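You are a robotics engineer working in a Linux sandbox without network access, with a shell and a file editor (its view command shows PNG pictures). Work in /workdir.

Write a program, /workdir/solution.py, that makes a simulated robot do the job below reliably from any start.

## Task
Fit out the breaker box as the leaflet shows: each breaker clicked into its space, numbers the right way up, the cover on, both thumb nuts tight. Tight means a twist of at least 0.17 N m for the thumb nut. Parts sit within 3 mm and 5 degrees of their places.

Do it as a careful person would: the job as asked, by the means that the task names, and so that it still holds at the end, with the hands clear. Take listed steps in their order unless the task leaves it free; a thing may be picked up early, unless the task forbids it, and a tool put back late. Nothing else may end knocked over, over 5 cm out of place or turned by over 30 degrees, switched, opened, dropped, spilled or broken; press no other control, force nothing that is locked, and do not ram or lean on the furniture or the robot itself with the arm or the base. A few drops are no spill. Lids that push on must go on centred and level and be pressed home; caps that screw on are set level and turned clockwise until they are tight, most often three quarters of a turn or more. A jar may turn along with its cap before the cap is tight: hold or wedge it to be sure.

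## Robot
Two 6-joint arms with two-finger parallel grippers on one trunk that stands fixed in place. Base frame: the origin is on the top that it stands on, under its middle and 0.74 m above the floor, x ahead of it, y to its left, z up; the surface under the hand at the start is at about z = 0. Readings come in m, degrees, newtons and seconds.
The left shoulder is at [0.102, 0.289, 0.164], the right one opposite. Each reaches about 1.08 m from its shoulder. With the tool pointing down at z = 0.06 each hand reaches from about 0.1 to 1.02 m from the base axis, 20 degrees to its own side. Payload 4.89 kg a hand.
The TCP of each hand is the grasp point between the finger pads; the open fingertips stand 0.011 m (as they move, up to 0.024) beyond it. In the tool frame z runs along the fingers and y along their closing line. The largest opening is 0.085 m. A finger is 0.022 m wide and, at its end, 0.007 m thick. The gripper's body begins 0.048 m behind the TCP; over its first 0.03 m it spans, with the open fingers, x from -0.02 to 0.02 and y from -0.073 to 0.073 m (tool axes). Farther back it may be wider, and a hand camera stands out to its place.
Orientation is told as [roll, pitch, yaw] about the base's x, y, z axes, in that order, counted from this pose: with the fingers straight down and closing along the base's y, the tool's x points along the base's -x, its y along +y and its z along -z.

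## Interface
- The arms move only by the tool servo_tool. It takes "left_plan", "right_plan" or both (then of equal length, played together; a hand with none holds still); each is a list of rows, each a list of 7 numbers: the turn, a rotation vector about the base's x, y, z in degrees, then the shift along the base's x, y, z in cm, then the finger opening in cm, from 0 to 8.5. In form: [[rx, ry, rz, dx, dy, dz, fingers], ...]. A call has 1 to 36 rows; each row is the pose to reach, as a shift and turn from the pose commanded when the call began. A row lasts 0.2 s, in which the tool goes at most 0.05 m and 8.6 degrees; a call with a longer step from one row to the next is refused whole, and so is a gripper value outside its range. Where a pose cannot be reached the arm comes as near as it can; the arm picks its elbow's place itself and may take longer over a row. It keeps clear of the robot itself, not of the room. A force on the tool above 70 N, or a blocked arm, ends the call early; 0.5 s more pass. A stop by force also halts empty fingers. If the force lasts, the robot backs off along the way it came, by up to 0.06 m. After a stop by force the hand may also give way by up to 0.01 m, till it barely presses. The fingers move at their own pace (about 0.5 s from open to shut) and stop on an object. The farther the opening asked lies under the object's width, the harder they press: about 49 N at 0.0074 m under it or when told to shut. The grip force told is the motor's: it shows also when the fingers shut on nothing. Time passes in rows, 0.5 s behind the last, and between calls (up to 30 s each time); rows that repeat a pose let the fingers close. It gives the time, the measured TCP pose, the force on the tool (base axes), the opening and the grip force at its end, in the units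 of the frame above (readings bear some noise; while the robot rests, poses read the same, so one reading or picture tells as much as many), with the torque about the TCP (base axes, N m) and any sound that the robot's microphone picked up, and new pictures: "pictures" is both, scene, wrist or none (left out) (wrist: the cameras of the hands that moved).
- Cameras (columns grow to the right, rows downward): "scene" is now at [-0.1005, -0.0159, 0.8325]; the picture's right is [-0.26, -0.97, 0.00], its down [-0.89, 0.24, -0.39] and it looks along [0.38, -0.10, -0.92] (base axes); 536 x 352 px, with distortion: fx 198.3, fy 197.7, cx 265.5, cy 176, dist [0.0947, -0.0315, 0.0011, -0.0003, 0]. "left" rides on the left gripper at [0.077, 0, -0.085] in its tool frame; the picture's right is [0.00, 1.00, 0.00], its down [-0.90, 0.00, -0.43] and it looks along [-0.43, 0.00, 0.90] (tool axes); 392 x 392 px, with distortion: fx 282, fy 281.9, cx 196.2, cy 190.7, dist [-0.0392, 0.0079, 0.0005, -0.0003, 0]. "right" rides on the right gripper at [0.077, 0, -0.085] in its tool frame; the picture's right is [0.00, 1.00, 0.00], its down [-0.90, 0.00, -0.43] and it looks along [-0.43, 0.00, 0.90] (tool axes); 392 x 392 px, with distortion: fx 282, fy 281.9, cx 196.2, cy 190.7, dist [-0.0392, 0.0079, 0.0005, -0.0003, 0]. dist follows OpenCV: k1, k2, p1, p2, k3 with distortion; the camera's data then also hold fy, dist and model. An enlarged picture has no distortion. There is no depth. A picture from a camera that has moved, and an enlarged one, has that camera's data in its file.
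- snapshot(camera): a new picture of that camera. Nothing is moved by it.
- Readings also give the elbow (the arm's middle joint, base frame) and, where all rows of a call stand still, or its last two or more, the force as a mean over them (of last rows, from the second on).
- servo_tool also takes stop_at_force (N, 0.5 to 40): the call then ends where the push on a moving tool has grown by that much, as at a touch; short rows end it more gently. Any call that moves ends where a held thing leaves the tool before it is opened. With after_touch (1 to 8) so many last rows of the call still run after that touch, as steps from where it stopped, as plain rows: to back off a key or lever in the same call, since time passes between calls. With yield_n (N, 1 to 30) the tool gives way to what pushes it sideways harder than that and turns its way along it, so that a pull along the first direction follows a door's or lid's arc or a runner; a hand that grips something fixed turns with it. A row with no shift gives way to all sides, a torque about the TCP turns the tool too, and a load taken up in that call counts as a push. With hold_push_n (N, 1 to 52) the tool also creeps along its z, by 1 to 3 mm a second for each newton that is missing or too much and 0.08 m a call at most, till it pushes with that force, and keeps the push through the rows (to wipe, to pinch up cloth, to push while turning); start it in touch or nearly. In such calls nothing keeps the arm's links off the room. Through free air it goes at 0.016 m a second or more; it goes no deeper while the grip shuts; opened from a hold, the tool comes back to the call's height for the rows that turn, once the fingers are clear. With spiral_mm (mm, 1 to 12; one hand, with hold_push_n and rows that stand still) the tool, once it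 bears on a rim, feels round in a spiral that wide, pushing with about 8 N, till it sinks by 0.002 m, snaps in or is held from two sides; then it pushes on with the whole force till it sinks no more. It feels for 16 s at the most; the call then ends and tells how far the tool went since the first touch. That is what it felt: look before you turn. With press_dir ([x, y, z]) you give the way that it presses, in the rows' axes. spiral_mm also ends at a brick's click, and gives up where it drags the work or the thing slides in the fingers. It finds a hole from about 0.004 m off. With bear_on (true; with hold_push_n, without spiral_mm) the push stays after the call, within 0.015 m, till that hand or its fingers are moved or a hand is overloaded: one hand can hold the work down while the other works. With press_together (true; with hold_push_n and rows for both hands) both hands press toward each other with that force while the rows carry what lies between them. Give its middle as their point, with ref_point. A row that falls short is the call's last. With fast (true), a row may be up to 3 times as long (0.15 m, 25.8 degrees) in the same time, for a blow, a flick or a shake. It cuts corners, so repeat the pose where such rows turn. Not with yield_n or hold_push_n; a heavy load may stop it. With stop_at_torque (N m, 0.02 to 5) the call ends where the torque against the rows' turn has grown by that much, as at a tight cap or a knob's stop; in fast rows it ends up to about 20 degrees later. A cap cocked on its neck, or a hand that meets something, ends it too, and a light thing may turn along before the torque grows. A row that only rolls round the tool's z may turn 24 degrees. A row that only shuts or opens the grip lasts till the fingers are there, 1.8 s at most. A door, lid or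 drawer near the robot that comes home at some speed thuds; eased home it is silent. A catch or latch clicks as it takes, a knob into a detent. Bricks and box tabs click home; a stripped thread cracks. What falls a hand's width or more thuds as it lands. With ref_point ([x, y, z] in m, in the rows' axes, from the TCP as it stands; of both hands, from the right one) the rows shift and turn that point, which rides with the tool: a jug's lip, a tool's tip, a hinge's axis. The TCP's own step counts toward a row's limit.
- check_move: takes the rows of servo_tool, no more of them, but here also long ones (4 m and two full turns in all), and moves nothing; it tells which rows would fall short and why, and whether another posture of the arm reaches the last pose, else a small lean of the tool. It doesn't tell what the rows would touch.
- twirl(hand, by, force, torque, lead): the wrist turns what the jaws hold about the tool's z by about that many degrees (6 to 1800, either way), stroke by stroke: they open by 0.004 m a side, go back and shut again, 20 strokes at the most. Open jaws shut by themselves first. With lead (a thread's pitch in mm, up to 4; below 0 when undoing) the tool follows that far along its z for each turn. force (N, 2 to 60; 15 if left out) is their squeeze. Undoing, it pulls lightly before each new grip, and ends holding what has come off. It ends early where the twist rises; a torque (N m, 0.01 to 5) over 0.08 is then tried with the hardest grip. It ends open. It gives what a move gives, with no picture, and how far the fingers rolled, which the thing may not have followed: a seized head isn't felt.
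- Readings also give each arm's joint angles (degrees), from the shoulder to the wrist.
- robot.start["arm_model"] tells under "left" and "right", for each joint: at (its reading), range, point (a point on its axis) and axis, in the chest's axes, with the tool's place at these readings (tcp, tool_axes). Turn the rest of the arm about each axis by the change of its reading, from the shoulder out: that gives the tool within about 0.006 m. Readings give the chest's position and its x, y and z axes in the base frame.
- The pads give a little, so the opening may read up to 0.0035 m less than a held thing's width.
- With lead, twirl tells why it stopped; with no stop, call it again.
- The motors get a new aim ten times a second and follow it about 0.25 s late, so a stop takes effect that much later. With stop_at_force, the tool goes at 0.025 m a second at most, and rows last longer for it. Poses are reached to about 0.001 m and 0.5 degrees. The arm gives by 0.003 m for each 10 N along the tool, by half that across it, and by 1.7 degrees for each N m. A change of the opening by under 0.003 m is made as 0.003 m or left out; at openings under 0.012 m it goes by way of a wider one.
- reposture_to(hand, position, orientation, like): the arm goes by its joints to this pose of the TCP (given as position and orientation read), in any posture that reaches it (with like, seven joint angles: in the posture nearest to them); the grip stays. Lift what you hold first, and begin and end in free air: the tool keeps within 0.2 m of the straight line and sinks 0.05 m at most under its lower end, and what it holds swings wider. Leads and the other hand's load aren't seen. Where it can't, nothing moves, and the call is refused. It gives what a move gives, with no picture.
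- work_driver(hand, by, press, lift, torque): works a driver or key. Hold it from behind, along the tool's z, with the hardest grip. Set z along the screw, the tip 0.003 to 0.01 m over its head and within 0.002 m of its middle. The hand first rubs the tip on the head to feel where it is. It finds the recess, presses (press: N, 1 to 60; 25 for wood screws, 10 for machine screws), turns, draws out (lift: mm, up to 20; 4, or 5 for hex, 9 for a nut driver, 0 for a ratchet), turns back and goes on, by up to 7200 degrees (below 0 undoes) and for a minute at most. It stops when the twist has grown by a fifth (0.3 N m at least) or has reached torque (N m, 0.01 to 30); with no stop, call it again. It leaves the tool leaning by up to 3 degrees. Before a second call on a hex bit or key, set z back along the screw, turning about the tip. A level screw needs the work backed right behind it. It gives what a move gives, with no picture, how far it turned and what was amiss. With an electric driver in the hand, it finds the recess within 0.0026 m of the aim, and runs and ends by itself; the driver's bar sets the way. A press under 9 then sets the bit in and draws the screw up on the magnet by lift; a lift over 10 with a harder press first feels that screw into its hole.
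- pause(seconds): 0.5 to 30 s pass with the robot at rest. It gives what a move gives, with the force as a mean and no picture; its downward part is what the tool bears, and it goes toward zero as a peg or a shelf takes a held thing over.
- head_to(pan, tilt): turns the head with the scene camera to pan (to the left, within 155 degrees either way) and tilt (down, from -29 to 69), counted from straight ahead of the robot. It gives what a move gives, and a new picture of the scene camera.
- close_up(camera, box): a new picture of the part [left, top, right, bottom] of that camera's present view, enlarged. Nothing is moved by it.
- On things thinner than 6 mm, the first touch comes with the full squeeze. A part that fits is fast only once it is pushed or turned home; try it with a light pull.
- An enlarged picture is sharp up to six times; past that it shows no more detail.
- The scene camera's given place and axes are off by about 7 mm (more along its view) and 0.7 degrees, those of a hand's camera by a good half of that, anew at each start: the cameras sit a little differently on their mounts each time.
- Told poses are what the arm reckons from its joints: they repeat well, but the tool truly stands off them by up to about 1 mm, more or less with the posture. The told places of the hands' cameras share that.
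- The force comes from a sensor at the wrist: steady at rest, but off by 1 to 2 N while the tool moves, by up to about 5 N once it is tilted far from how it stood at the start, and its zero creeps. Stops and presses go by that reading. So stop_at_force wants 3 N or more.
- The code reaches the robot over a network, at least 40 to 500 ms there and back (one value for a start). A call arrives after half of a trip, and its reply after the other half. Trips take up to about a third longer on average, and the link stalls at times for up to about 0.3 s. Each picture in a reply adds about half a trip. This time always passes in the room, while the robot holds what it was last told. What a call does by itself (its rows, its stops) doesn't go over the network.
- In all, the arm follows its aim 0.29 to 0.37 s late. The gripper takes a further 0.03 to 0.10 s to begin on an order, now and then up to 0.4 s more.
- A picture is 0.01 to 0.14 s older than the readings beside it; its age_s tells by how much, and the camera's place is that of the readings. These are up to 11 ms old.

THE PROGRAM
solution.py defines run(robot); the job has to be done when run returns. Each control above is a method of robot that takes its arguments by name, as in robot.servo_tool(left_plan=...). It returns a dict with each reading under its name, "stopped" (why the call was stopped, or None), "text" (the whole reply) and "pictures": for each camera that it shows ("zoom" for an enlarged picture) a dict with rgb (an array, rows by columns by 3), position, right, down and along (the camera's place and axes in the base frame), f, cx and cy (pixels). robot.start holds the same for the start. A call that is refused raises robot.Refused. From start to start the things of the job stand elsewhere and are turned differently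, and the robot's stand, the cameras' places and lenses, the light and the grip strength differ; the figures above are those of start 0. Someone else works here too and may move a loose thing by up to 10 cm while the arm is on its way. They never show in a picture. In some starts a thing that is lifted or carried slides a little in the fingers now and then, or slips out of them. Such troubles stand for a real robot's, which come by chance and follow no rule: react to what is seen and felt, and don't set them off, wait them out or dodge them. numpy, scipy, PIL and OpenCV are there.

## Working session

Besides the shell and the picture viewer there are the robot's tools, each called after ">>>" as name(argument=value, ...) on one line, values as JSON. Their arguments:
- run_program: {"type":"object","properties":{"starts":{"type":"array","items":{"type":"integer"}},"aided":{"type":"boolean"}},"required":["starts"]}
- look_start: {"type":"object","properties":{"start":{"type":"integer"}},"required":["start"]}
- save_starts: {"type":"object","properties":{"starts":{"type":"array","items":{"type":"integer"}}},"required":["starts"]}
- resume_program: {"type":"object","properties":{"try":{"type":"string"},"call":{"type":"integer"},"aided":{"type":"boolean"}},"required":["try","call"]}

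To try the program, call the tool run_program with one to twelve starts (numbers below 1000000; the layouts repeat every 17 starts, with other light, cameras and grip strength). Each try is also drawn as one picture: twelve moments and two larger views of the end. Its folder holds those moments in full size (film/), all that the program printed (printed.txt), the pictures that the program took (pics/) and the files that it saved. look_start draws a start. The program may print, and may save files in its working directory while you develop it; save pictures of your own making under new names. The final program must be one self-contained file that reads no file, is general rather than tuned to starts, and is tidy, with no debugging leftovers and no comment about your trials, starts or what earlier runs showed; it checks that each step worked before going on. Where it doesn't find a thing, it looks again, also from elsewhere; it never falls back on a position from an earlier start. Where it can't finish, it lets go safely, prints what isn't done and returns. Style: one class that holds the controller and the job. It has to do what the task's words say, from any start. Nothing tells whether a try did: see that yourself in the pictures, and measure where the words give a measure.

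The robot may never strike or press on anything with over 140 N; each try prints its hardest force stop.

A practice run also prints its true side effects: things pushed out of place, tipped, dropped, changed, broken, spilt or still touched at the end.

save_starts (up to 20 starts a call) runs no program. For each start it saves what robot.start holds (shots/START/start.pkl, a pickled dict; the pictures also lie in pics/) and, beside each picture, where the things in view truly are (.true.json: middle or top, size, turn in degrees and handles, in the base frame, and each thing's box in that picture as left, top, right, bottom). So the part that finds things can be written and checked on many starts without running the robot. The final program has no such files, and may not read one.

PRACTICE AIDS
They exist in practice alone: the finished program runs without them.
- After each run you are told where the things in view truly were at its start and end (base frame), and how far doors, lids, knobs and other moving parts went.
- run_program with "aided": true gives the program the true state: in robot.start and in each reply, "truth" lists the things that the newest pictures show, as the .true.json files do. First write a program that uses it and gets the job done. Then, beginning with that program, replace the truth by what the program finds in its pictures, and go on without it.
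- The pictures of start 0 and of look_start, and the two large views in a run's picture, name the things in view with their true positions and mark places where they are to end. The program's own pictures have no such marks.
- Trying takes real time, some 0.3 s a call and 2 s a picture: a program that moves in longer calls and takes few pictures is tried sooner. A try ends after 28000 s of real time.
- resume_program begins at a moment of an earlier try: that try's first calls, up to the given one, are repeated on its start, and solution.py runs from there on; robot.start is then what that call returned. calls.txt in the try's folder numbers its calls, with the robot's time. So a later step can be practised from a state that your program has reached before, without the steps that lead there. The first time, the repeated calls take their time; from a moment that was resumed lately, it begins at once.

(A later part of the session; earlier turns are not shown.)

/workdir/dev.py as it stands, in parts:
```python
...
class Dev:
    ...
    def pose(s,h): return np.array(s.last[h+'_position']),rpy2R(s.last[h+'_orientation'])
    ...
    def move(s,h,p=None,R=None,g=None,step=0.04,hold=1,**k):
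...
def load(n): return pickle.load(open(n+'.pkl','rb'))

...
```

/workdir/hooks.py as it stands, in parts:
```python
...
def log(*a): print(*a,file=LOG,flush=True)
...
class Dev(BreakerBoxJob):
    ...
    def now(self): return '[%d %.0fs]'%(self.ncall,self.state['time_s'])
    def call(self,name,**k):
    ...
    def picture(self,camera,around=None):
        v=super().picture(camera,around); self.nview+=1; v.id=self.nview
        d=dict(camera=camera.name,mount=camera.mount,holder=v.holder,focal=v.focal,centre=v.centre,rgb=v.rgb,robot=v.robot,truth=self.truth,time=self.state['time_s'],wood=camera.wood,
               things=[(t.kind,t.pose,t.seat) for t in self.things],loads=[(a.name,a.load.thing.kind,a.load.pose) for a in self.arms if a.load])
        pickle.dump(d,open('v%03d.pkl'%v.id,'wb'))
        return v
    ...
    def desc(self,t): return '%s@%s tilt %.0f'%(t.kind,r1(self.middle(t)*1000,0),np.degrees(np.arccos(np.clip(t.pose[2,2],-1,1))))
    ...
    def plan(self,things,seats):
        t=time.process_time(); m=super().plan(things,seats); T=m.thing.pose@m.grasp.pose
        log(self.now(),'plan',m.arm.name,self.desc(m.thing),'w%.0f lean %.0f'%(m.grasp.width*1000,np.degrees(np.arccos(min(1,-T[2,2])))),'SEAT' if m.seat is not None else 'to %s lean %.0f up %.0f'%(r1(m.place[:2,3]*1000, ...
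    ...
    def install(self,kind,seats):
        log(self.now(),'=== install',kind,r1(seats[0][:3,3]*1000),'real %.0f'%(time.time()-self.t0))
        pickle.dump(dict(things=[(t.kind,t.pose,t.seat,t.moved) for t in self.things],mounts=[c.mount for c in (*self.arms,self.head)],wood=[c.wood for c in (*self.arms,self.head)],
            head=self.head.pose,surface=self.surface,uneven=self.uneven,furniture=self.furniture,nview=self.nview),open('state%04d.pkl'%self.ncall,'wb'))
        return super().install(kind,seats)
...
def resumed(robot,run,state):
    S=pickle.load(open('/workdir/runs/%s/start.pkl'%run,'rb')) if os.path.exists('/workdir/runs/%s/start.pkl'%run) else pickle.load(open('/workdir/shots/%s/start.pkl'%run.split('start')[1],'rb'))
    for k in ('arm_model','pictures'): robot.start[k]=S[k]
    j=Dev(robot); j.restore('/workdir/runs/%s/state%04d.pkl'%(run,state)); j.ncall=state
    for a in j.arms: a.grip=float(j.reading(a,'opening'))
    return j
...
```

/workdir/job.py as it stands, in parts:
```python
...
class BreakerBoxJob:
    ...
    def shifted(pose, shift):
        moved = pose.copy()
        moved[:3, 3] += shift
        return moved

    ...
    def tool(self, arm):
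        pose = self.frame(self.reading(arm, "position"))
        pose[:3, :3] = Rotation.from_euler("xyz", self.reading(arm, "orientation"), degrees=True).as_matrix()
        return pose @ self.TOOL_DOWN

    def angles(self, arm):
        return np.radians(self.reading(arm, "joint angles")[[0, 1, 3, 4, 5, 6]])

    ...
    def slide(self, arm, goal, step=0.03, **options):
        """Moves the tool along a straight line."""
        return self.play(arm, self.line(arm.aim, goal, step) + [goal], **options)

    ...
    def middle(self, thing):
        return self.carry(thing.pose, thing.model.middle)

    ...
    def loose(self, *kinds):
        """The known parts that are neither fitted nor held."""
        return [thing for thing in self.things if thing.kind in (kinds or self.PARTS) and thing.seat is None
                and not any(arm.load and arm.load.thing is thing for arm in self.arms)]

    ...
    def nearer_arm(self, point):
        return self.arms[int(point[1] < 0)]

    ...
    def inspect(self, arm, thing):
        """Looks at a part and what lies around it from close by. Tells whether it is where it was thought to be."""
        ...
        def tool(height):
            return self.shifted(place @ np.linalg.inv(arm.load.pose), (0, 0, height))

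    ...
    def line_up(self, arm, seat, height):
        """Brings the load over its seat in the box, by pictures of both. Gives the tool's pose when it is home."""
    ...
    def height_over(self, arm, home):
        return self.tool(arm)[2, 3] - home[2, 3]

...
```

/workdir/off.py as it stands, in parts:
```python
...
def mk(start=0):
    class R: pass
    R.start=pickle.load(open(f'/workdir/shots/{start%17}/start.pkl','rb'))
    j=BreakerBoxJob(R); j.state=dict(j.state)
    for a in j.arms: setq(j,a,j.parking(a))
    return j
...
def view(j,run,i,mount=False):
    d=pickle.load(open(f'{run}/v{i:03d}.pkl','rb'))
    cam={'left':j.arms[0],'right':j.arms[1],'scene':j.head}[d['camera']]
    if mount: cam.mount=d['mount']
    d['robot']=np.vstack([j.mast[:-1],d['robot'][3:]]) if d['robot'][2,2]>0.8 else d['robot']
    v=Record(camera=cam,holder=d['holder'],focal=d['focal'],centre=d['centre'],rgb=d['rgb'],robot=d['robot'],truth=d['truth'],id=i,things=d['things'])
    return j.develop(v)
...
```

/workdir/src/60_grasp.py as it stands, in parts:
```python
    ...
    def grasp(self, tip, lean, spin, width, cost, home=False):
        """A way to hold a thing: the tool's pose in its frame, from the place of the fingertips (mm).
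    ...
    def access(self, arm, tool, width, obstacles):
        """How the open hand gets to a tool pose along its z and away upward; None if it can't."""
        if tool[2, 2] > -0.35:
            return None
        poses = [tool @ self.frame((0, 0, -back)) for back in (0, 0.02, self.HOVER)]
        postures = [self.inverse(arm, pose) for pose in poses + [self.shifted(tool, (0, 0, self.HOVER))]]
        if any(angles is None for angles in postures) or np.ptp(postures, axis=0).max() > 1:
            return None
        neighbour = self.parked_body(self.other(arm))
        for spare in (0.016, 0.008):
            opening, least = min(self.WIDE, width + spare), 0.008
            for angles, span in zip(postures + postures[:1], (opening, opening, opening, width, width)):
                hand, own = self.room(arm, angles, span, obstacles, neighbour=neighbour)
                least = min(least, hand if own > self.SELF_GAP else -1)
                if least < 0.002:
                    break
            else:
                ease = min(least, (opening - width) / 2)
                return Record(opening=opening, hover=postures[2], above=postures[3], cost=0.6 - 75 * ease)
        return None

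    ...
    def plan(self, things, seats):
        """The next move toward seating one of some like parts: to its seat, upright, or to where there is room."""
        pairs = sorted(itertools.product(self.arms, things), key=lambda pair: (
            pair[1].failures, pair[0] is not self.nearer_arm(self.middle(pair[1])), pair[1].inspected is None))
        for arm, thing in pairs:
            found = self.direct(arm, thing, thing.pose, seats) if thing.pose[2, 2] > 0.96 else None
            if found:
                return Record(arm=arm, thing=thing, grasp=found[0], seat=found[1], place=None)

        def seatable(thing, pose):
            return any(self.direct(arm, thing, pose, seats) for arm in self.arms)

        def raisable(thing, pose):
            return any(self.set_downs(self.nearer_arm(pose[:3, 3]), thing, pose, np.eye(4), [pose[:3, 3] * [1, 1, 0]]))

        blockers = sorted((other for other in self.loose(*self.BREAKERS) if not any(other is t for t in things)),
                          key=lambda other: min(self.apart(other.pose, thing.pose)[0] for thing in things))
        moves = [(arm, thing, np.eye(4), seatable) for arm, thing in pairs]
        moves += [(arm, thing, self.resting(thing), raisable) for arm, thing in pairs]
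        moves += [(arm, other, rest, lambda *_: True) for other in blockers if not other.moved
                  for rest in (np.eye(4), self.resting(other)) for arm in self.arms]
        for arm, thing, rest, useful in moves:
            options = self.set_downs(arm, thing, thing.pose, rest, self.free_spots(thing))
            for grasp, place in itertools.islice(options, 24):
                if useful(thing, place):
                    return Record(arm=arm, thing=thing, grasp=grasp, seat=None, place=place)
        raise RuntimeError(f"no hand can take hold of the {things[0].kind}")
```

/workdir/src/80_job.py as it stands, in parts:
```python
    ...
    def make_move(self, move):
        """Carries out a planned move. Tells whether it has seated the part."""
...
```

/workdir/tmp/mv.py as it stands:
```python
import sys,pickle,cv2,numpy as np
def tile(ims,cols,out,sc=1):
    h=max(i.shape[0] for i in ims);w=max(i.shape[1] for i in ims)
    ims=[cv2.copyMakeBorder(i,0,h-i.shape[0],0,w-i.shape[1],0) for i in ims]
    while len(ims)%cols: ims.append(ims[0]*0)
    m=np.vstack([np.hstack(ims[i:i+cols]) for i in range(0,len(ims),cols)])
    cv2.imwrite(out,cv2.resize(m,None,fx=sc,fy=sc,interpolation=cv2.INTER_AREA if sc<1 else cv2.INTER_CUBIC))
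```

```bash
cd /workdir && cat src/70_handle.py src/80_job.py hooks.py tmp/t_cover.py build.py off.py
```

```text
    # ------------------------------------------------------------------ handling the parts

    def holding(self, arm):
        width = arm.load.grasp.width
        return max(width - 0.005, 0.0012) < self.reading(arm, "opening") < width + 0.003

    def pick(self, arm, thing, grasp):
        """Takes a part, after a last look at it from just above, and lifts it."""
        way = self.access(arm, thing.pose @ grasp.pose, grasp.width, self.obstacles(thing))
        if way is None:
            raise RuntimeError(f"the way to the {thing.kind} isn't free")
        arm.grip = way.opening
        self.travel(arm, way.hover)
        view, others = self.picture(arm), self.obstacles(thing)
        pose, support, count = self.fit(thing.model, thing.pose, [view], (1, 1, 0.3, 0.2, 0.2, 1), (2.5, 2, 1.5), others)
        if count > 20 and (support < 0.45 or self.apart(pose, thing.pose)[0] > 0.003):
            raise RuntimeError(f"the {thing.kind} has been moved")
        goal = thing.pose @ grasp.pose
        if self.slide(arm, goal, stop_at_force=7):
            if self.apart(self.tool(arm), goal)[0] > 0.006:
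                raise RuntimeError(f"a finger met something on its way to the {thing.kind}")
            self.slide(arm, arm.aim @ self.frame((0, 0, -0.004)))
        self.set_grip(arm, 0)
        pose = np.linalg.inv(self.tool(arm)) @ thing.pose
        arm.load = Record(thing=thing, grasp=grasp, pose=self.between_pads(pose, grasp))
        if not self.holding(arm):
            arm.load, arm.grip = None, way.opening
            raise RuntimeError(f"the fingers missed the {thing.kind}")
        self.slide(arm, self.shifted(arm.aim, (0, 0, self.HOVER)), step=0.015)
        self.check_load(arm, self.picture(arm))

    def between_pads(self, pose, grasp):
        """A thing's pose in the tool once the pads have centred and squared it."""
        ideal = np.linalg.inv(grasp.pose)
        shift, turn = self.difference(ideal, pose)
        return self.frame(ideal[:3, 3] + shift * [1, 0, 1], turn * [0, 1, 0]) @ self.shifted(ideal, -ideal[:3, 3])

    def check_load(self, arm, view):
        """Measures how the load sits in the fingers, where it may have slid along the pads or turned between them."""
        load, tool = arm.load, self.tool(arm)
        if not self.holding(arm):
            raise RuntimeError(f"the {load.thing.kind} has slipped out")

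        def refit(pose, reaches):
            return self.fit(load.thing.model, tool @ pose, [view], load.thing.model.slack, reaches, axes=tool[:3, :3])

        best = refit(load.pose, (2.5, 2, 1.5, 1.2, 1, 1))
        if best[1] < 0.65:
            slips = [self.frame((x, 0, z), (0, turn, 0)) @ load.pose for x, z, turn in
                     itertools.product((-0.005, 0, 0.005), (0, 0.005), (-16, -8, 0, 8, 16))]
            best = max([best] + [refit(pose, (4, 3, 2, 1.5, 1, 1)) for pose in slips], key=lambda result: result[1])
        if best[1] > 0.45:
            load.pose = np.linalg.inv(tool) @ best[0]

    def let_go(self, arm, spare=0.012):
        """Opens the fingers and draws them back along their length."""
        load = arm.load
        load.thing.pose, load.thing.inspected = self.tool(arm) @ load.pose, None
        self.set_grip(arm, load.grasp.width + spare)
        arm.load = None
        self.slide(arm, arm.aim @ self.frame((0, 0, -self.HOVER)), step=0.02)

    def set_down(self, arm, place):
        """Stands the load on the table at a pose, feeling for the touch."""
        def tool(height):
            return self.shifted(place @ np.linalg.inv(arm.load.pose), (0, 0, height))

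        self.travel(arm, self.inverse(arm, tool(0.04)))
        self.check_load(arm, self.picture(arm))
        self.slide(arm, tool(0.018))
        self.slide(arm, tool(-0.006), step=0.003, stop_at_force=4)
        arm.load.thing.moved = True
        self.let_go(arm)

    def line_up(self, arm, seat, height):
        """Brings the load over its seat in the box, by pictures of both. Gives the tool's pose when it is home."""
        def home():
            return self.box.pose @ seat @ np.linalg.inv(arm.load.pose)

        for _ in range(4):
            self.travel(arm, self.inverse(arm, self.shifted(home(), (0, 0, height))))
            view = self.picture(arm)
            self.check_load(arm, view)
            self.check_box(view)
            distance, angle = self.apart(arm.aim, self.shifted(home(), (0, 0, height)))
            if distance < 0.004 and angle < 3:
                return home()
        raise RuntimeError(f"the {arm.load.thing.kind} can't be lined up with its place")

    def height_over(self, arm, home):
        return self.tool(arm)[2, 3] - home[2, 3]

    def plug_breaker(self, arm, seat):
        """Lowers a breaker between its neighbours onto the bus and presses it till it clicks."""
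        home = self.line_up(arm, seat, 0.08)
        self.slide(arm, self.shifted(home, (0, 0, 0.068)))
        nudges = [(0, 0), (0.8, 0), (-0.8, 0), (0, 1.2), (0, -1.2), (1.6, 0), (-1.6, 0), (0, 2.4), (0, -2.4)]
        for x, y in nudges:
            aim = self.shifted(home, self.box.pose[:3, :3] @ (x, y, 0) / 1000)
            self.slide(arm, self.shifted(aim, (0, 0, self.height_over(arm, home) + 0.002)))
            self.slide(arm, self.shifted(aim, (0, 0, -0.004)), step=0.004, stop_at_force=8)
            if self.height_over(arm, home) < 0.005:
                break
            self.slide(arm, self.shifted(arm.aim, (0, 0, 0.004)))
        else:
            raise RuntimeError("the breaker doesn't enter its space")
        touch = self.tool(arm)
        for depth in (0.006, 0.010, 0.014, 0.017):
            if "snap" not in self.heard:
                self.slide(arm, self.shifted(touch, (0, 0, -depth)), step=0.002)
        self.slide(arm, self.tool(arm))
        if "snap" not in self.heard:
            raise RuntimeError("the breaker doesn't click in")

    def lay_cover(self, arm, seat):
        """Lowers the cover over the breakers, the held end first so that the slot finds its way along them."""
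        home = self.line_up(arm, seat, 0.04)
        self.slide(arm, self.shifted(home, (0, 0, 0.025)))
        self.slide(arm, self.shifted(home, (0, 0, -0.002)), step=0.002, stop_at_force=4)

    def screw_nut(self, arm, seat):
        """Sets a nut on its stud and turns it till it is tight."""
        home = self.line_up(arm, seat, 0.03)
        self.slide(arm, self.shifted(home, (0, 0, 0.016)))
        self.slide(arm, self.shifted(home, (0, 0, -0.002)), step=0.002, stop_at_force=4)

    # ------------------------------------------------------------------ the job

    def make_move(self, move):
        """Carries out a planned move. Tells whether it has seated the part."""
        arm, thing = move.arm, move.thing
        self.pick(arm, thing, move.grasp)
        if move.seat is None:
            self.set_down(arm, move.place)
            return False
        self.heard = ""
        {"cover": self.lay_cover, "nut": self.screw_nut}.get(thing.kind, self.plug_breaker)(arm, move.seat)
        self.let_go(arm, 0.008)
        thing.seat = move.seat
        self.move_box(self.box.pose)
        return True

    def recover(self):
        """After a mishap: empties the hands and draws them clear."""
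        for arm in self.arms:
            arm.aim = self.tool(arm)
            if arm.load and self.holding(arm):
                thing, grasp = arm.load.thing, arm.load.grasp
                self.slide(arm, self.shifted(arm.aim, (0, 0, max(0.0, 0.17 - arm.aim[2, 3]))), step=0.015)
                thing.pose = self.tool(arm) @ arm.load.pose
                way = Record(cost=0, hover=self.angles(arm))
                for _, place in itertools.islice(self.set_downs(arm, thing, thing.pose, self.resting(thing),
                                                                self.free_spots(thing), [(grasp, way)]), 1):
                    self.set_down(arm, place)
            elif arm.load:
                self.forget(arm.load.thing)
                arm.load = None
            if not arm.load and arm.aim[2, 3] < 0.15:
                self.set_grip(arm, arm.grip)
                self.slide(arm, arm.aim @ self.frame((0, 0, -self.HOVER)), step=0.02)

    def install(self, kind, seats):
        """Fits one part of a kind into one of the given seats, moving it or its neighbours first where need be."""
        mishaps, move = 0, None
        for _ in range(40):
            try:
                self.find(self.BREAKERS if kind in self.BREAKERS else [kind], "left" if kind in self.BREAKERS else "right")
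                if not self.loose(kind):
                    raise RuntimeError(f"no {kind} is to be seen")
                move = self.plan(self.loose(kind), seats)
                if move.thing.inspected is not move.arm:
                    self.inspect(move.arm, move.thing)
                elif self.make_move(move):
                    return
            except (RuntimeError, self.robot.Refused) as trouble:
                self.mishap(trouble)
                mishaps += 1
                if move:
                    move.thing.inspected, move.thing.failures = None, move.thing.failures + 1
                self.recover()
                if mishaps > 6:
                    raise
        raise RuntimeError(f"the {kind} couldn't be brought to its place")

    def mishap(self, trouble):
        print(f"trying again: {trouble}")

    def steps(self):
        """The leaflet's steps in their order: a name, the kind of part, and its seats in the box's frame."""
        for kind in self.BREAKERS:
            for number, (wanted, x) in enumerate(self.SPACES, 1):
                if wanted == kind:
                    yield f"the {kind} breaker in space {number}", kind, [self.frame((x / 1000, 0, 0.011))]
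        yield "the cover", "cover", [self.frame((0, 0, 0.055), (0, 0, yaw)) for yaw in (0, 180)]
        for name, y in (("the upper nut", 0.068), ("the lower nut", -0.068)):
            yield name, "nut", [self.frame((0, y, 0.057), (0, 0, yaw)) for yaw in range(0, 360, 45)]

    def work(self):
        left = list(self.steps())
        try:
            self.survey()
            while left:
                self.install(*left[0][1:])
                left.pop(0)
        except (RuntimeError, self.robot.Refused) as trouble:
            print(f"Stopped, as {trouble}. Not done: {', '.join(step[0] for step in left)}.")


def run(robot):
    BreakerBoxJob(robot).work()
import os, pickle, time, traceback, functools
np.set_printoptions(precision=4, suppress=True, linewidth=200)
LOG=open('log.txt','w')
def log(*a): print(*a,file=LOG,flush=True)
def r1(x,k=1): return np.round(np.array(x,float),k).tolist()
class Dev(BreakerBoxJob):
    nview=0; truth={}; ncall=0; verbose=False; quiet=0; t0=time.time()
    def now(self): return '[%d %.0fs]'%(self.ncall,self.state['time_s'])
    def call(self,name,**k):
        r=super().call(name,**k); self.ncall+=1
        e=[l for l in r['text'].split('\n') if not l.startswith(("left_","right_","chest","head","time_s","truth")) and "joints allow" not in l and l.strip()]
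        arm=[a for a in self.arms if a.name+'_plan' in k or k.get('hand')==a.name]
        odd=r.get('stopped') or (e and name not in('close_up','head_to','snapshot'))
        if arm and (odd or self.verbose):
            a=arm[0]; p=self.tool(a)[:3,3]; F=self.reading(a,'wrist_force')
            if self.box is not None and self.verbose: p=self.carry(np.linalg.inv(self.box.pose),p); F=F@self.box.pose[:3,:3]
            log('      *',self.now(),name,a.name,'p',r1(p*1000),'F',r1(F),'T',r1(self.reading(a,'torque'),2),'open',r1(self.reading(a,'opening')*1000),[x[:230] for x in e])
        if r.get('truth') and name in('close_up','head_to','snapshot'): self.truth=r['truth']
        return r
    def picture(self,camera,around=None):
        v=super().picture(camera,around); self.nview+=1; v.id=self.nview
        d=dict(camera=camera.name,mount=camera.mount,holder=v.holder,focal=v.focal,centre=v.centre,rgb=v.rgb,robot=v.robot,truth=self.truth,time=self.state['time_s'],wood=camera.wood,
               things=[(t.kind,t.pose,t.seat) for t in self.things],loads=[(a.name,a.load.thing.kind,a.load.pose) for a in self.arms if a.load])
        pickle.dump(d,open('v%03d.pkl'%v.id,'wb'))
        return v
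    def fit(self,*a,**k):
        r=super().fit(*a,**k); self.lastfits.append(r); return r
    lastfits=[]
    def sups(self): s=' '.join('%.2f/%d'%r[1:] for r in self.lastfits[:3])+(' best %.2f of %d'%(max(r[1] for r in self.lastfits),len(self.lastfits)) if len(self.lastfits)>3 else ''); self.lastfits=[]; return s
    def desc(self,t): return '%s@%s tilt %.0f'%(t.kind,r1(self.middle(t)*1000,0),np.degrees(np.arccos(np.clip(t.pose[2,2],-1,1))))
    def detect(self,kinds,views,area):
        r=super().detect(kinds,views,area)
        if kinds: log(self.now(),'detect',len(kinds),'v',[v.id for v in views],[self.desc(t)+' m%.2f'%t.merit for t in r])
        return r
    def calibrate(self,arm):
        self.lastfits=[]; r=super().calibrate(arm); log(self.now(),'calibrate',arm.name,r,self.sups(),r1(self.box.pose[:3,3]*1000),r1(np.degrees(np.arctan2(self.box.pose[1,0],self.box.pose[0,0])),2)); return r
    def refit(self,t,views):
        self.lastfits=[]; p=t.pose; r=super().refit(t,views); log('   refit',self.desc(t),r,self.sups(),'v',[v.id for v in views],'moved %.1f'%(1000*np.linalg.norm(self.middle(t)-self.carry(p,t.model.middle)))); return r
    def plan(self,things,seats):
        t=time.process_time(); m=super().plan(things,seats); T=m.thing.pose@m.grasp.pose
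        log(self.now(),'plan',m.arm.name,self.desc(m.thing),'w%.0f lean %.0f'%(m.grasp.width*1000,np.degrees(np.arccos(min(1,-T[2,2])))),'SEAT' if m.seat is not None else 'to %s lean %.0f up %.0f'%(r1(m.place[:2,3]*1000,0),np.degrees(np.arccos(min(1,-(m.place@m.grasp.pose)[2,2]))),m.place[2,2]),'cpu %.1f'%(time.process_time()-t)); return m
    def pick(self,arm,thing,grasp):
        self.lastfits=[]; super().pick(arm,thing,grasp)
    def set_grip(self,arm,o):
        if o==0: log('   hover',self.sups(),'v',self.nview)
        super().set_grip(arm,o)
    def check_load(self,arm,view):
        self.lastfits=[]; p=arm.load.pose; super().check_load(arm,view); d=self.difference(p,arm.load.pose); g=self.difference(np.linalg.inv(arm.load.grasp.pose),arm.load.pose)
        log('   load v%d'%view.id,self.sups(),'change',r1(d[0]*1000),r1(d[1]),'vs ideal',r1(g[0]*1000),r1(g[1]),'open',r1(self.reading(arm,'opening')*1000))
    def check_box(self,view):
        self.lastfits=[]; p=self.box.pose
        try: super().check_box(view)
        finally: d=self.difference(p,self.box.pose); log('   box v%d'%view.id,self.sups(),'change',r1(d[0]@p[:3,:3]*1000),r1(d[1][2],2))
    def loud(f):
        def g(self,*a):
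            self.verbose=True
            try: return getattr(BreakerBoxJob,f)(self,*a)
            finally: self.verbose=False
        return g
    plug_breaker=loud('plug_breaker'); lay_cover=loud('lay_cover'); screw_nut=loud('screw_nut')
    def mishap(self,t):
        log(self.now(),'MISHAP',t,self.sups(),'v',self.nview); print(self.now(),t)
    def install(self,kind,seats):
        log(self.now(),'=== install',kind,r1(seats[0][:3,3]*1000),'real %.0f'%(time.time()-self.t0))
        pickle.dump(dict(things=[(t.kind,t.pose,t.seat,t.moved) for t in self.things],mounts=[c.mount for c in (*self.arms,self.head)],wood=[c.wood for c in (*self.arms,self.head)],
            head=self.head.pose,surface=self.surface,uneven=self.uneven,furniture=self.furniture,nview=self.nview),open('state%04d.pkl'%self.ncall,'wb'))
        return super().install(kind,seats)
    def restore(self,f):
        d=pickle.load(open(f,'rb'))
        for k,p,s,m in d['things']:
            t=self.add(k,p); t.seat=s; t.moved=m
            if k=='box': self.box=t
        for c,m,w in zip((*self.arms,self.head),d['mounts'],d['wood']): c.mount=m; c.wood=w
        self.head.pose=d['head']; self.surface=d['surface']; self.uneven=d['uneven']; self.furniture=d['furniture']
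def resumed(robot,run,state):
    S=pickle.load(open('/workdir/runs/%s/start.pkl'%run,'rb')) if os.path.exists('/workdir/runs/%s/start.pkl'%run) else pickle.load(open('/workdir/shots/%s/start.pkl'%run.split('start')[1],'rb'))
    for k in ('arm_model','pictures'): robot.start[k]=S[k]
    j=Dev(robot); j.restore('/workdir/runs/%s/state%04d.pkl'%(run,state)); j.ncall=state
    for a in j.arms: a.grip=float(j.reading(a,'opening'))
    return j
def run(robot):
    pickle.dump({k:robot.start[k] for k in ('arm_model','pictures')},open('start.pkl','wb'))
    j=Dev(robot)
    try: j.work()
    except Exception: log(traceback.format_exc()); raise
    log(j.now(),'END real %.0f'%(time.time()-j.t0))
def run(robot):
    j=resumed(robot,'011_start3',179); L,R=j.arms; j.ncall=216
    t=j.loose('single')[0]; t.seat=j.frame((0.0635,0,0.011)); j.move_box(j.box.pose)
    steps=list(j.steps())
    def lay(self,arm,seat):
        self.verbose=True
        home=self.line_up(arm,seat,0.04)
        end=self.carry(home@arm.load.pose,arm.load.grasp.pose[:3,3]*[1,0,0]); axis=self.unit(self.cross(self.box.pose[:3,3]-end,np.array([0,0,1.])))
        def tool(h,tilt): return self.frame(end+[0,0,h],axis*tilt)@self.shifted(home,-end)
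        self.slide(arm,tool(0.028,2)); self.picture(self.head,self.carry(self.box.pose,self.box.model.marks[:,:3]))
        for h,t in ((0.018,2),(0.012,2),(0.008,2),(0.004,2),(0.002,2),(0.002,1),(0.002,0),(0,0),(-0.002,0),(-0.002,-1)):
            if self.slide(arm,tool(h,t),step=0.002,stop_at_force=5): break
        self.verbose=False
    Dev.lay_cover=lay
    try:
        j.install(*steps[7][1:])
        c=[t for t in j.things if t.kind=='cover'][0]; V=j.look(R if j.parked(L) else L,j.middle(c),0.3,2); p=c.pose; j.refit(c,V); log('cover vs seat',j.difference(p,c.pose)); c.pose=p
        def screw(self,arm,seat):
            self.verbose=True
            home=self.line_up(arm,seat,0.03)
            self.slide(arm,self.shifted(home,(0,0,0.016))); self.picture(arm)
            self.slide(arm,self.shifted(home,(0,0,-0.002)),step=0.002,stop_at_force=4); self.picture(arm)
            log('height',self.height_over(arm,home),np.degrees(self.angles(arm)))
            for i in range(3):
                r=self.call('twirl',hand=arm.name,by=720,force=15,torque=0.22,lead=1.0); log(r['text'][-700:]); log({k:v for k,v in r.items() if not k.startswith(('left','right','text','chest'))})
                log('height',self.height_over(arm,home),np.degrees(self.angles(arm))); self.picture(arm)
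                if r['stopped']: break
            arm.aim=self.tool(arm); self.verbose=False
        Dev.screw_nut=screw
        j.install(*steps[8][1:])
    except Exception: log(traceback.format_exc())
# build.py [dev file]: concatenates src parts into solution.py (dev build appends hooks)
import sys,glob
src=''.join(open(f).read() for f in sorted(glob.glob('/workdir/src/[0-9]*.py')))
open('/workdir/job.py','w').write(src)
if len(sys.argv)>1:
    src+='\n\n'+open('/workdir/hooks.py').read()+'\n\n'+open(sys.argv[1]).read()
open('/workdir/solution.py','w').write(src)
print(len(src.split('\n')),'lines')
import pickle,numpy as np,time,glob,cv2,importlib,sys
from job import *
np.set_printoptions(precision=3,suppress=True,linewidth=200)
def mk(start=0):
    class R: pass
    R.start=pickle.load(open(f'/workdir/shots/{start%17}/start.pkl','rb'))
    j=BreakerBoxJob(R); j.state=dict(j.state)
    for a in j.arms: setq(j,a,j.parking(a))
    return j
def setq(j,a,q,opening=0.085):
    T=j.forward(a,q)[0]; d=np.degrees(q)
    j.state[a.name+'_joint angles']=[d[0],d[1],0,*d[2:]]; j.state[a.name+'_position']=T[:3,3]
    j.state[a.name+'_orientation']=Rotation.from_matrix((T@j.TOOL_DOWN)[:3,:3]).as_euler('xyz',degrees=True); a.aim=T; j.state[a.name+'_opening']=opening
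def view(j,run,i,mount=False):
    d=pickle.load(open(f'{run}/v{i:03d}.pkl','rb'))
    cam={'left':j.arms[0],'right':j.arms[1],'scene':j.head}[d['camera']]
    if mount: cam.mount=d['mount']
    d['robot']=np.vstack([j.mast[:-1],d['robot'][3:]]) if d['robot'][2,2]>0.8 else d['robot']
    v=Record(camera=cam,holder=d['holder'],focal=d['focal'],centre=d['centre'],rgb=d['rgb'],robot=d['robot'],truth=d['truth'],id=i,things=d['things'])
    return j.develop(v)
sys.path.insert(0,'/workdir/tmp')
from mv import tile
def draw(j,v,items,sc=2,others=None):
    im=cv2.resize(v.rgb[:,:,::-1],None,fx=sc,fy=sc,interpolation=cv2.INTER_CUBIC); im=(255*(im/255.)**0.8).astype(np.uint8)
    for k,(m,p) in enumerate(items):
        o=np.vstack([j.table]+[j.placed(q,n.solids) for i,(n,q) in enumerate(items) if i!=k])
        mk_=j.visible_marks(m,p,v,o)
        for u in j.project(v,j.carry(p,mk_[:,:3]))[0]: cv2.circle(im,tuple(np.round(((u+.5)*sc-.5)*8).astype(int)),8,[(0,255,0),(0,0,255),(255,0,255),(255,255,0),(0,255,255),(255,80,0),(0,140,255)][k%7],-1,cv2.LINE_AA,3)
    return im
def yaw(p): return np.degrees(np.arctan2(p[1,0],p[0,0]))
def truth(run,n): return [t for t in pickle.load(open(run+'/truth.pkl','rb')) if t['name'].endswith(n)]
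def calmk(s):
    c=pickle.load(open('/workdir/tmp/cal.pkl','rb'))[s]; j=mk(s)
    for cam,m,w in zip([*j.arms,j.head],c['mounts'],c['wood']): cam.mount=m; cam.wood=w
    j.box=j.add('box',c['box']); return j,f'/workdir/runs/010_start{s}'
DATA=[0,1,2,3,5,6,7,9,10,12,13]
```

```bash
cd /workdir && ls runs/012_start3 runs/012_start3/film | head -60; cat runs/012_start3/printed.txt | tail -30; python - <<'E'
import json,glob
for s in range(17):
    f=glob.glob(f'shots/{s}/pics/*scene*.true.json')
    if not f: continue
    t=json.load(open(f[0]))
    t=t if isinstance(t,list) else t.get('things',t)
    print(s,[(x['name'][-14:],x.get('middle'),x.get('size'),x.get('turn')) for x in t if 'nut' in x['name'] or 'cover' in x['name'] or 'rack' in x['name']])
E
```

```text
runs/012_start3:
calls.txt
film
film.png
log.txt
pics
printed.txt
solution.py
state0216.pkl
state0247.pkl
v001.pkl
v002.pkl
v003.pkl
v004.pkl
v005.pkl
v006.pkl
v007.pkl
v008.pkl

runs/012_start3/film:
00_0s.png
01_23s.png
02_54s.png
03_79s.png
04_118s.png
05_139s.png
06_174s.png
07_212s.png
08_267s.png
09_316s.png
10_395s.png
11_458s.png
[247 458s] no hand can take hold of the nut
[247 458s] no hand can take hold of the nut
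[247 458s] no hand can take hold of the nut
[247 458s] no hand can take hold of the nut
[247 458s] no hand can take hold of the nut
[247 458s] no hand can take hold of the nut
[247 458s] no hand can take hold of the nut
0 [('ed steel cover', None, [0.25, 0.17, 0.026], None), ('thumb nut', None, [0.025, 0.025, 0.016], None)]
1 [('ed steel cover', None, [0.25, 0.17, 0.026], None), ('thumb nut', None, [0.025, 0.025, 0.016], None), ('thumb nut', None, [0.025, 0.025, 0.016], None)]
2 [('ed steel cover', None, [0.25, 0.17, 0.026], None), ('thumb nut', None, [0.025, 0.025, 0.016], None), ('thumb nut', None, [0.025, 0.025, 0.016], None), ('cover board', None, [0.22, 0.235, 0.023], None)]
3 [('ed steel cover', None, [0.25, 0.17, 0.026], None), ('thumb nut', None, [0.025, 0.025, 0.016], None), ('thumb nut', None, [0.025, 0.025, 0.016], None), ('cover board', None, [0.22, 0.235, 0.023], None)]
4 [('ed steel cover', None, [0.25, 0.17, 0.026], None), ('thumb nut', None, [0.025, 0.025, 0.016], None), ('thumb nut', None, [0.025, 0.025, 0.016], None)]
5 [('ed steel cover', None, [0.25, 0.17, 0.026], None), ('thumb nut', None, [0.025, 0.025, 0.016], None), ('thumb nut', None, [0.025, 0.025, 0.016], None)]
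6 [('ed steel cover', None, [0.25, 0.17, 0.026], None), ('thumb nut', None, [0.025, 0.025, 0.016], None)]
7 [('ed steel cover', None, [0.25, 0.17, 0.026], None), ('thumb nut', None, [0.025, 0.025, 0.016], None), ('thumb nut', None, [0.025, 0.025, 0.016], None)]
8 [('ed steel cover', None, [0.25, 0.17, 0.026], None), ('thumb nut', None, [0.025, 0.025, 0.016], None), ('cover board', None, [0.22, 0.235, 0.023], None)]
9 [('ed steel cover', None, [0.25, 0.17, 0.026], None), ('thumb nut', None, [0.025, 0.025, 0.016], None), ('thumb nut', None, [0.025, 0.025, 0.016], None)]
10 [('ed steel cover', None, [0.25, 0.17, 0.026], None), ('thumb nut', None, [0.025, 0.025, 0.016], None)]
11 [('ed steel cover', None, [0.25, 0.17, 0.026], None), ('thumb nut', None, [0.025, 0.025, 0.016], None), ('cover board', None, [0.22, 0.235, 0.023], None)]
12 [('ed steel cover', None, [0.25, 0.17, 0.026], None), ('thumb nut', None, [0.025, 0.025, 0.016], None), ('thumb nut', None, [0.025, 0.025, 0.016], None), ('cover board', None, [0.22, 0.235, 0.023], None)]
13 [('ed steel cover', None, [0.25, 0.17, 0.026], None), ('thumb nut', None, [0.025, 0.025, 0.016], None), ('thumb nut', None, [0.025, 0.025, 0.016], None)]
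14 [('ed steel cover', None, [0.25, 0.17, 0.026], None), ('thumb nut', None, [0.025, 0.025, 0.016], None), ('thumb nut', None, [0.025, 0.025, 0.016], None)]
15 [('ed steel cover', None, [0.25, 0.17, 0.026], None), ('thumb nut', None, [0.025, 0.025, 0.016], None), ('thumb nut', None, [0.025, 0.025, 0.016], None), ('cover board', None, [0.22, 0.235, 0.023], None)]
16 [('ed steel cover', None, [0.25, 0.17, 0.026], None), ('thumb nut', None, [0.025, 0.025, 0.016], None), ('cover board', None, [0.22, 0.235, 0.023], None)]
```

```bash
cd /workdir && python - <<'E'
import json,glob
for s in range(17):
    fs=glob.glob(f'shots/{s}/pics/*.true.json')
    seen={}
    for f in fs:
        t=json.load(open(f))
        t=t if isinstance(t,list) else t.get('things',t)
        for x in t:
            if 'nut' in x['name'] or 'cover' in x['name'] or 'box' in x['name']:
                seen[str({k:v for k,v in x.items() if k not in('box','size','box_px')})[:150]]=1
    if s in(3,4,0): 
        print(s); print('\n'.join(seen))
E
python - <<'E'
import sys; sys.path.insert(0,'/workdir')
from off import *
j=mk(3)
ims=[view(j,'/workdir/runs/012_start3',i,True).rgb[:,:,::-1] for i in (1,2,4,5,7,8)]
cv2.imwrite('/workdir/tmp/a.png',np.vstack([np.hstack(ims[:3]),np.hstack(ims[3:])]))
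E
```

```text
0
{'name': 'breaker box', 'centre': [0.256, -0.09, 0.034], 'yaw': -87.0, 'tilt': 0, 'foot_top_z': [0.0, 0.067]}
{'name': 'slotted steel cover', 'centre': [0.298, -0.455, 0.036], 'yaw': -95.0, 'tilt': 0, 'foot_top_z': [0.023, 0.049]}
{'name': 'thumb nut', 'centre': [0.122, -0.283, 0.008], 'yaw': 161.0, 'tilt': 0, 'foot_top_z': [0.0, 0.016]}
3
{'name': 'breaker box', 'centre': [0.264, -0.023, 0.034], 'yaw': 144.0, 'tilt': 0, 'foot_top_z': [0.0, 0.067]}
{'name': 'slotted steel cover', 'centre': [0.331, -0.344, 0.036], 'yaw': -101.0, 'tilt': 0, 'foot_top_z': [0.023, 0.049]}
{'name': 'thumb nut', 'centre': [0.211, -0.225, 0.017], 'yaw': 149.0, 'tilt': 0, 'foot_top_z': [0.009, 0.025]}
{'name': 'thumb nut', 'centre': [0.199, -0.342, 0.017], 'yaw': -32.0, 'tilt': 0, 'foot_top_z': [0.009, 0.025]}
{'name': 'cover board', 'centre': [0.302, -0.338, 0.012], 'yaw': -101.0, 'tilt': 0, 'foot_top_z': [0.0, 0.023]}
4
{'name': 'breaker box', 'centre': [0.294, -0.018, 0.034], 'yaw': -17.0, 'tilt': 0, 'foot_top_z': [0.0, 0.067]}
{'name': 'slotted steel cover', 'centre': [0.35, -0.355, 0.036], 'yaw': -94.0, 'tilt': 0, 'foot_top_z': [0.023, 0.049]}
{'name': 'thumb nut', 'centre': [0.153, -0.281, 0.008], 'yaw': 57.0, 'tilt': 0, 'foot_top_z': [0.0, 0.016]}
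{'name': 'thumb nut', 'centre': [0.197, -0.304, 0.011], 'yaw': 21.0, 'tilt': 48, 'foot_top_z': [-0.006, 0.028]}
```

View /workdir/tmp/a.png

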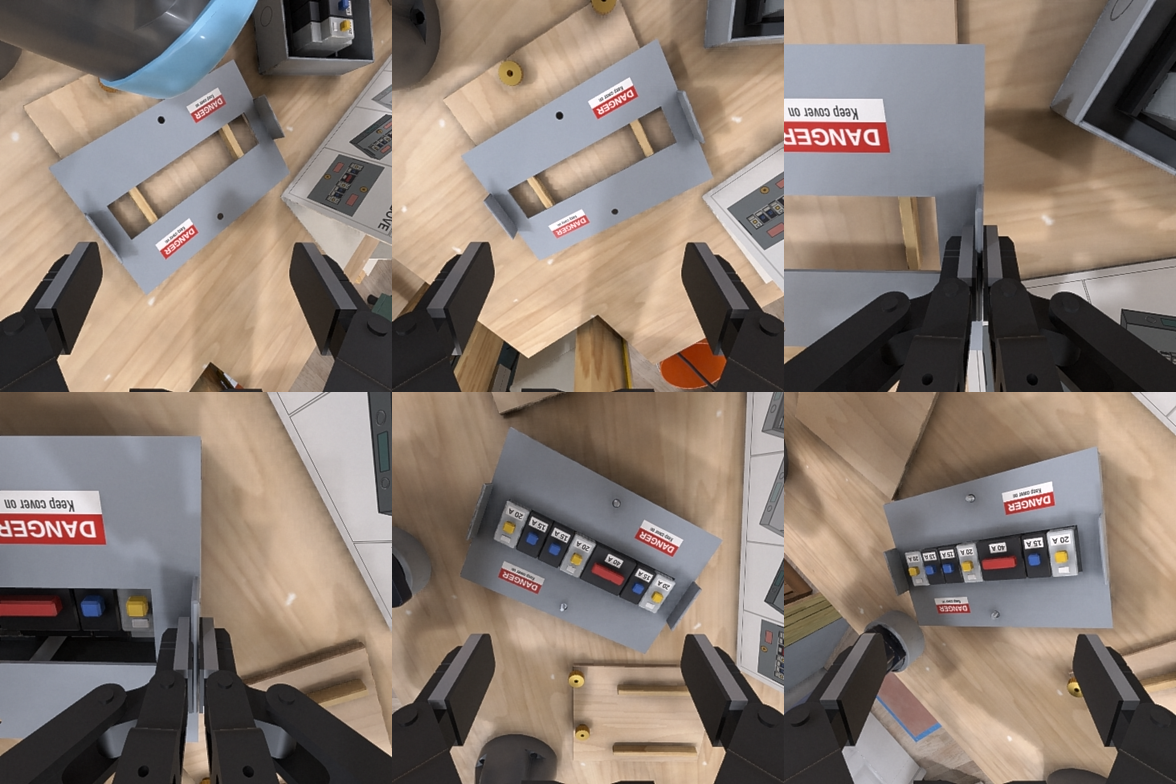

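```bash
cd /workdir && grep -h calibrate runs/011_start*/log.txt runs/010_start*/log.txt | head -30; python - <<'E'
import json,glob,pickle
f=glob.glob('shots/3/pics/*scene*.true.json')[0]
t=json.load(open(f))
print(json.dumps(t)[:3000])
E
ls start0 start0/pics; cat start0/pics/000_scene.json | head -c 1500
```

```text
[17 38s] calibrate right True 0.90/2267 [313.4, 42.6, 0.9] 5.82
[30 71s] calibrate left True 0.91/2245 [313.0, 43.2, 0.8] 5.28
[18 38s] calibrate right True 0.88/2391 [264.0, -23.2, 0.9] 143.48
[30 70s] calibrate left True 0.94/2250 [263.3, -22.9, 1.5] 143.49
{"time_s": 0.0, "things": [{"name": "breaker box", "centre": [0.264, -0.023, 0.034], "size": [0.25, 0.17, 0.067], "yaw": 144.0, "tilt": 0, "foot_top_z": [0.0, 0.067], "box": [230, 139, 310, 220]}, {"name": "slotted steel cover", "centre": [0.331, -0.344, 0.036], "size": [0.25, 0.17, 0.026], "yaw": -101.0, "tilt": 0, "foot_top_z": [0.023, 0.049], "box": [319, 140, 393, 191]}, {"name": "ground-fault breaker", "centre": [0.24, 0.171, 0.044], "size": [0.025, 0.076, 0.069], "yaw": -84.0, "tilt": 0, "foot_top_z": [0.009, 0.078], "box": [212, 171, 223, 195]}, {"name": "single breaker", "centre": [0.331, 0.348, 0.044], "size": [0.025, 0.076, 0.069], "yaw": -84.0, "tilt": 0, "foot_top_z": [0.009, 0.078], "box": [165, 148, 179, 171]}, {"name": "ground-fault breaker", "centre": [0.337, 0.291, 0.044], "size": [0.025, 0.076, 0.069], "yaw": -84.0, "tilt": 0, "foot_top_z": [0.009, 0.078], "box": [181, 147, 194, 170]}, {"name": "single breaker", "centre": [0.384, 0.172, 0.021], "size": [0.025, 0.076, 0.069], "yaw": -74.0, "tilt": 90, "foot_top_z": [0.009, 0.034], "box": [212, 140, 231, 160]}, {"name": "single breaker", "centre": [0.233, 0.232, 0.044], "size": [0.025, 0.076, 0.069], "yaw": -84.0, "tilt": 0, "foot_top_z":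 [0.009, 0.078], "box": [194, 172, 205, 196]}, {"name": "ground-fault breaker", "centre": [0.344, 0.234, 0.044], "size": [0.025, 0.076, 0.069], "yaw": -84.0, "tilt": 0, "foot_top_z": [0.009, 0.078], "box": [198, 146, 209, 169]}, {"name": "thumb nut", "centre": [0.211, -0.225, 0.017], "size": [0.025, 0.025, 0.016], "yaw": 149.0, "tilt": 0, "foot_top_z": [0.009, 0.025], "box": [322, 190, 330, 197]}, {"name": "thumb nut", "centre": [0.199, -0.342, 0.017], "size": [0.025, 0.025, 0.016], "yaw": -32.0, "tilt": 0, "foot_top_z": [0.009, 0.025], "box": [355, 193, 363, 201]}, {"name": "leaflet", "centre": [0.56, -0.05, 0.133], "size": [0.42, 0.193, 0.265], "yaw": -90.0, "tilt": 0, "foot_top_z": [0.0, 0.265], "box": [219, 52, 340, 138]}, {"name": "cover board", "centre": [0.302, -0.338, 0.012], "size": [0.22, 0.235, 0.023], "yaw": -101.0, "tilt": 0, "foot_top_z": [0.0, 0.023], "box": [320, 148, 384, 205]}, {"name": "breaker board", "centre": [0.286, 0.257, 0.005], "size": [0.21, 0.21, 0.009], "yaw": -84.0, "tilt": 0, "foot_top_z": [0.0, 0.009], "box": [168, 149, 227, 201]}, {"name": "work light cord", "centre": [0.819, -0.436, 0.052], "corners": [[0.702, -0.546, -0.17], [0.702, -0.546, -0.17], [0.943, -0.33, 0.29], [0.943, -0.33, 0.29]], "top_z": 0.297, "box": [360, -2, 370, 94]}]}
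start0:
pics

start0/pics:
000_left.json
000_left.png
000_right.json
000_right.png
000_scene.json
000_scene.png
{"position": [-0.1005, -0.0159, 0.8325], "right": [-0.2583, -0.9661, 0.0], "down": [-0.8885, 0.2376, -0.3926], "along": [0.3793, -0.1014, -0.9197], "f": 198.3, "cx": 265.5, "cy": 176.0, "fy": 197.7, "dist": [0.0947, -0.0315, 0.0011, -0.0003, 0], "model": "radial", "age_s": 0.036}
```

View /workdir/runs/012_start3/film.png

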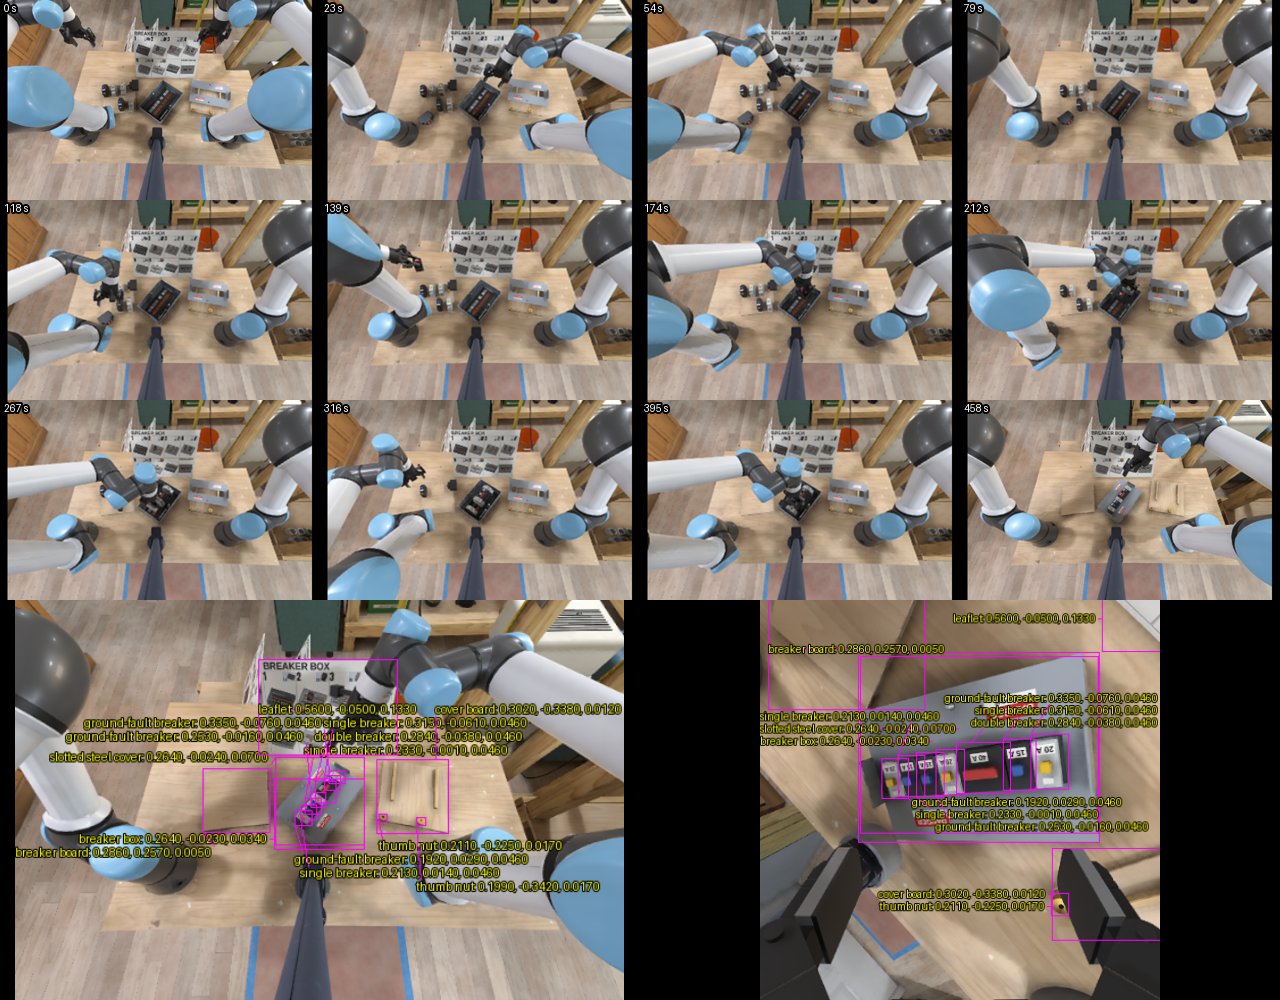

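View /workdir/start0/pics/000_scene.png

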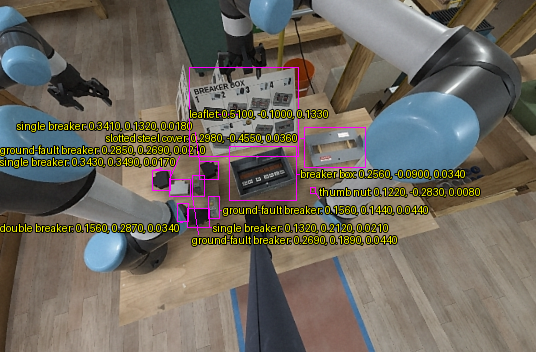

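```bash
cd /workdir && ls tmp/*.png | head -50; ls pics | head
```

```text
tmp/a.png
tmp/b.png
tmp/c.png
tmp/m.png
tmp/m2.png
tmp/scenes0.png
tmp/scenes1.png
```

```bash
cd /workdir && tail -5 runs/012_start3/calls.txt && python - <<'E'
import re
s=open('src/80_job.py').read()
old=s[s.index("                move = self.plan(self.loose(kind), seats)"):s.index("            except (RuntimeError, self.robot.Refused) as trouble:\n                self.mishap")]
new='''                move = self.plan(self.loose(kind), seats)
                unseen = [thing for thing in self.loose(kind) if thing.inspected is None]
                if move is None and not unseen:
                    raise RuntimeError(f"no hand can take hold of the {kind}")
                if move is None:
                    self.inspect(self.nearer_arm(self.middle(unseen[0])), unseen[0])
                elif move.thing.inspected is not move.arm:
                    self.inspect(move.arm, move.thing)
                elif self.make_move(move):
                    return
'''
s=s.replace(old,new)
s=s.replace("(0, 0, 0.055), (0, 0, yaw)","(0, 0, 0.056), (0, 0, yaw)").replace("(0, y, 0.057)","(0, y, 0.058)")
open('src/80_job.py','w').write(s)
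s=open('src/60_grasp.py').read()
s=s.replace('''        raise RuntimeError(f"no hand can take hold of the {things[0].kind}")''','''        return None''')
open('src/60_grasp.py','w').write(s)
s=open('hooks.py').read()
s=s.replace("m=super().plan(things,seats); T=m.thing.pose@m.grasp.pose","m=super().plan(things,seats)\n        if m is None: log(self.now(),'plan NONE',[self.desc(x) for x in things]); return m\n        T=m.thing.pose@m.grasp.pose")
open('hooks.py','w').write(s)
E
cat > tmp/t_nut.py <<'E'
def run(robot):
    j=resumed(robot,'012_start3',247); L,R=j.arms
    steps=list(j.steps())
    try:
        def screw(self,arm,seat):
            self.verbose=True
            home=self.line_up(arm,seat,0.03)
            self.slide(arm,self.shifted(home,(0,0,0.016))); self.picture(arm)
            self.slide(arm,self.shifted(home,(0,0,-0.002)),step=0.002,stop_at_force=4); self.picture(arm)
            log('height',self.height_over(arm,home),np.degrees(self.angles(arm)))
            for i in range(3):
                r=self.call('twirl',hand=arm.name,by=720,force=15,torque=0.22,lead=1.0); log(r['text'][-700:]); log({k:v for k,v in r.items() if not k.startswith(('left','right','text','chest'))})
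                log('height',self.height_over(arm,home),np.degrees(self.angles(arm))); self.picture(arm)
                if r['stopped']: break
            arm.aim=self.tool(arm); self.verbose=False
        Dev.screw_nut=screw
        j.install(*steps[8][1:])
    except Exception: log(traceback.format_exc())
E
python build.py tmp/t_nut.py
```

```text
243 453.5 s servo_tool
244 455.5 s servo_tool
245 455.6 s close_up
246 458.0 s servo_tool
247 458.1 s close_up
1501 lines
```

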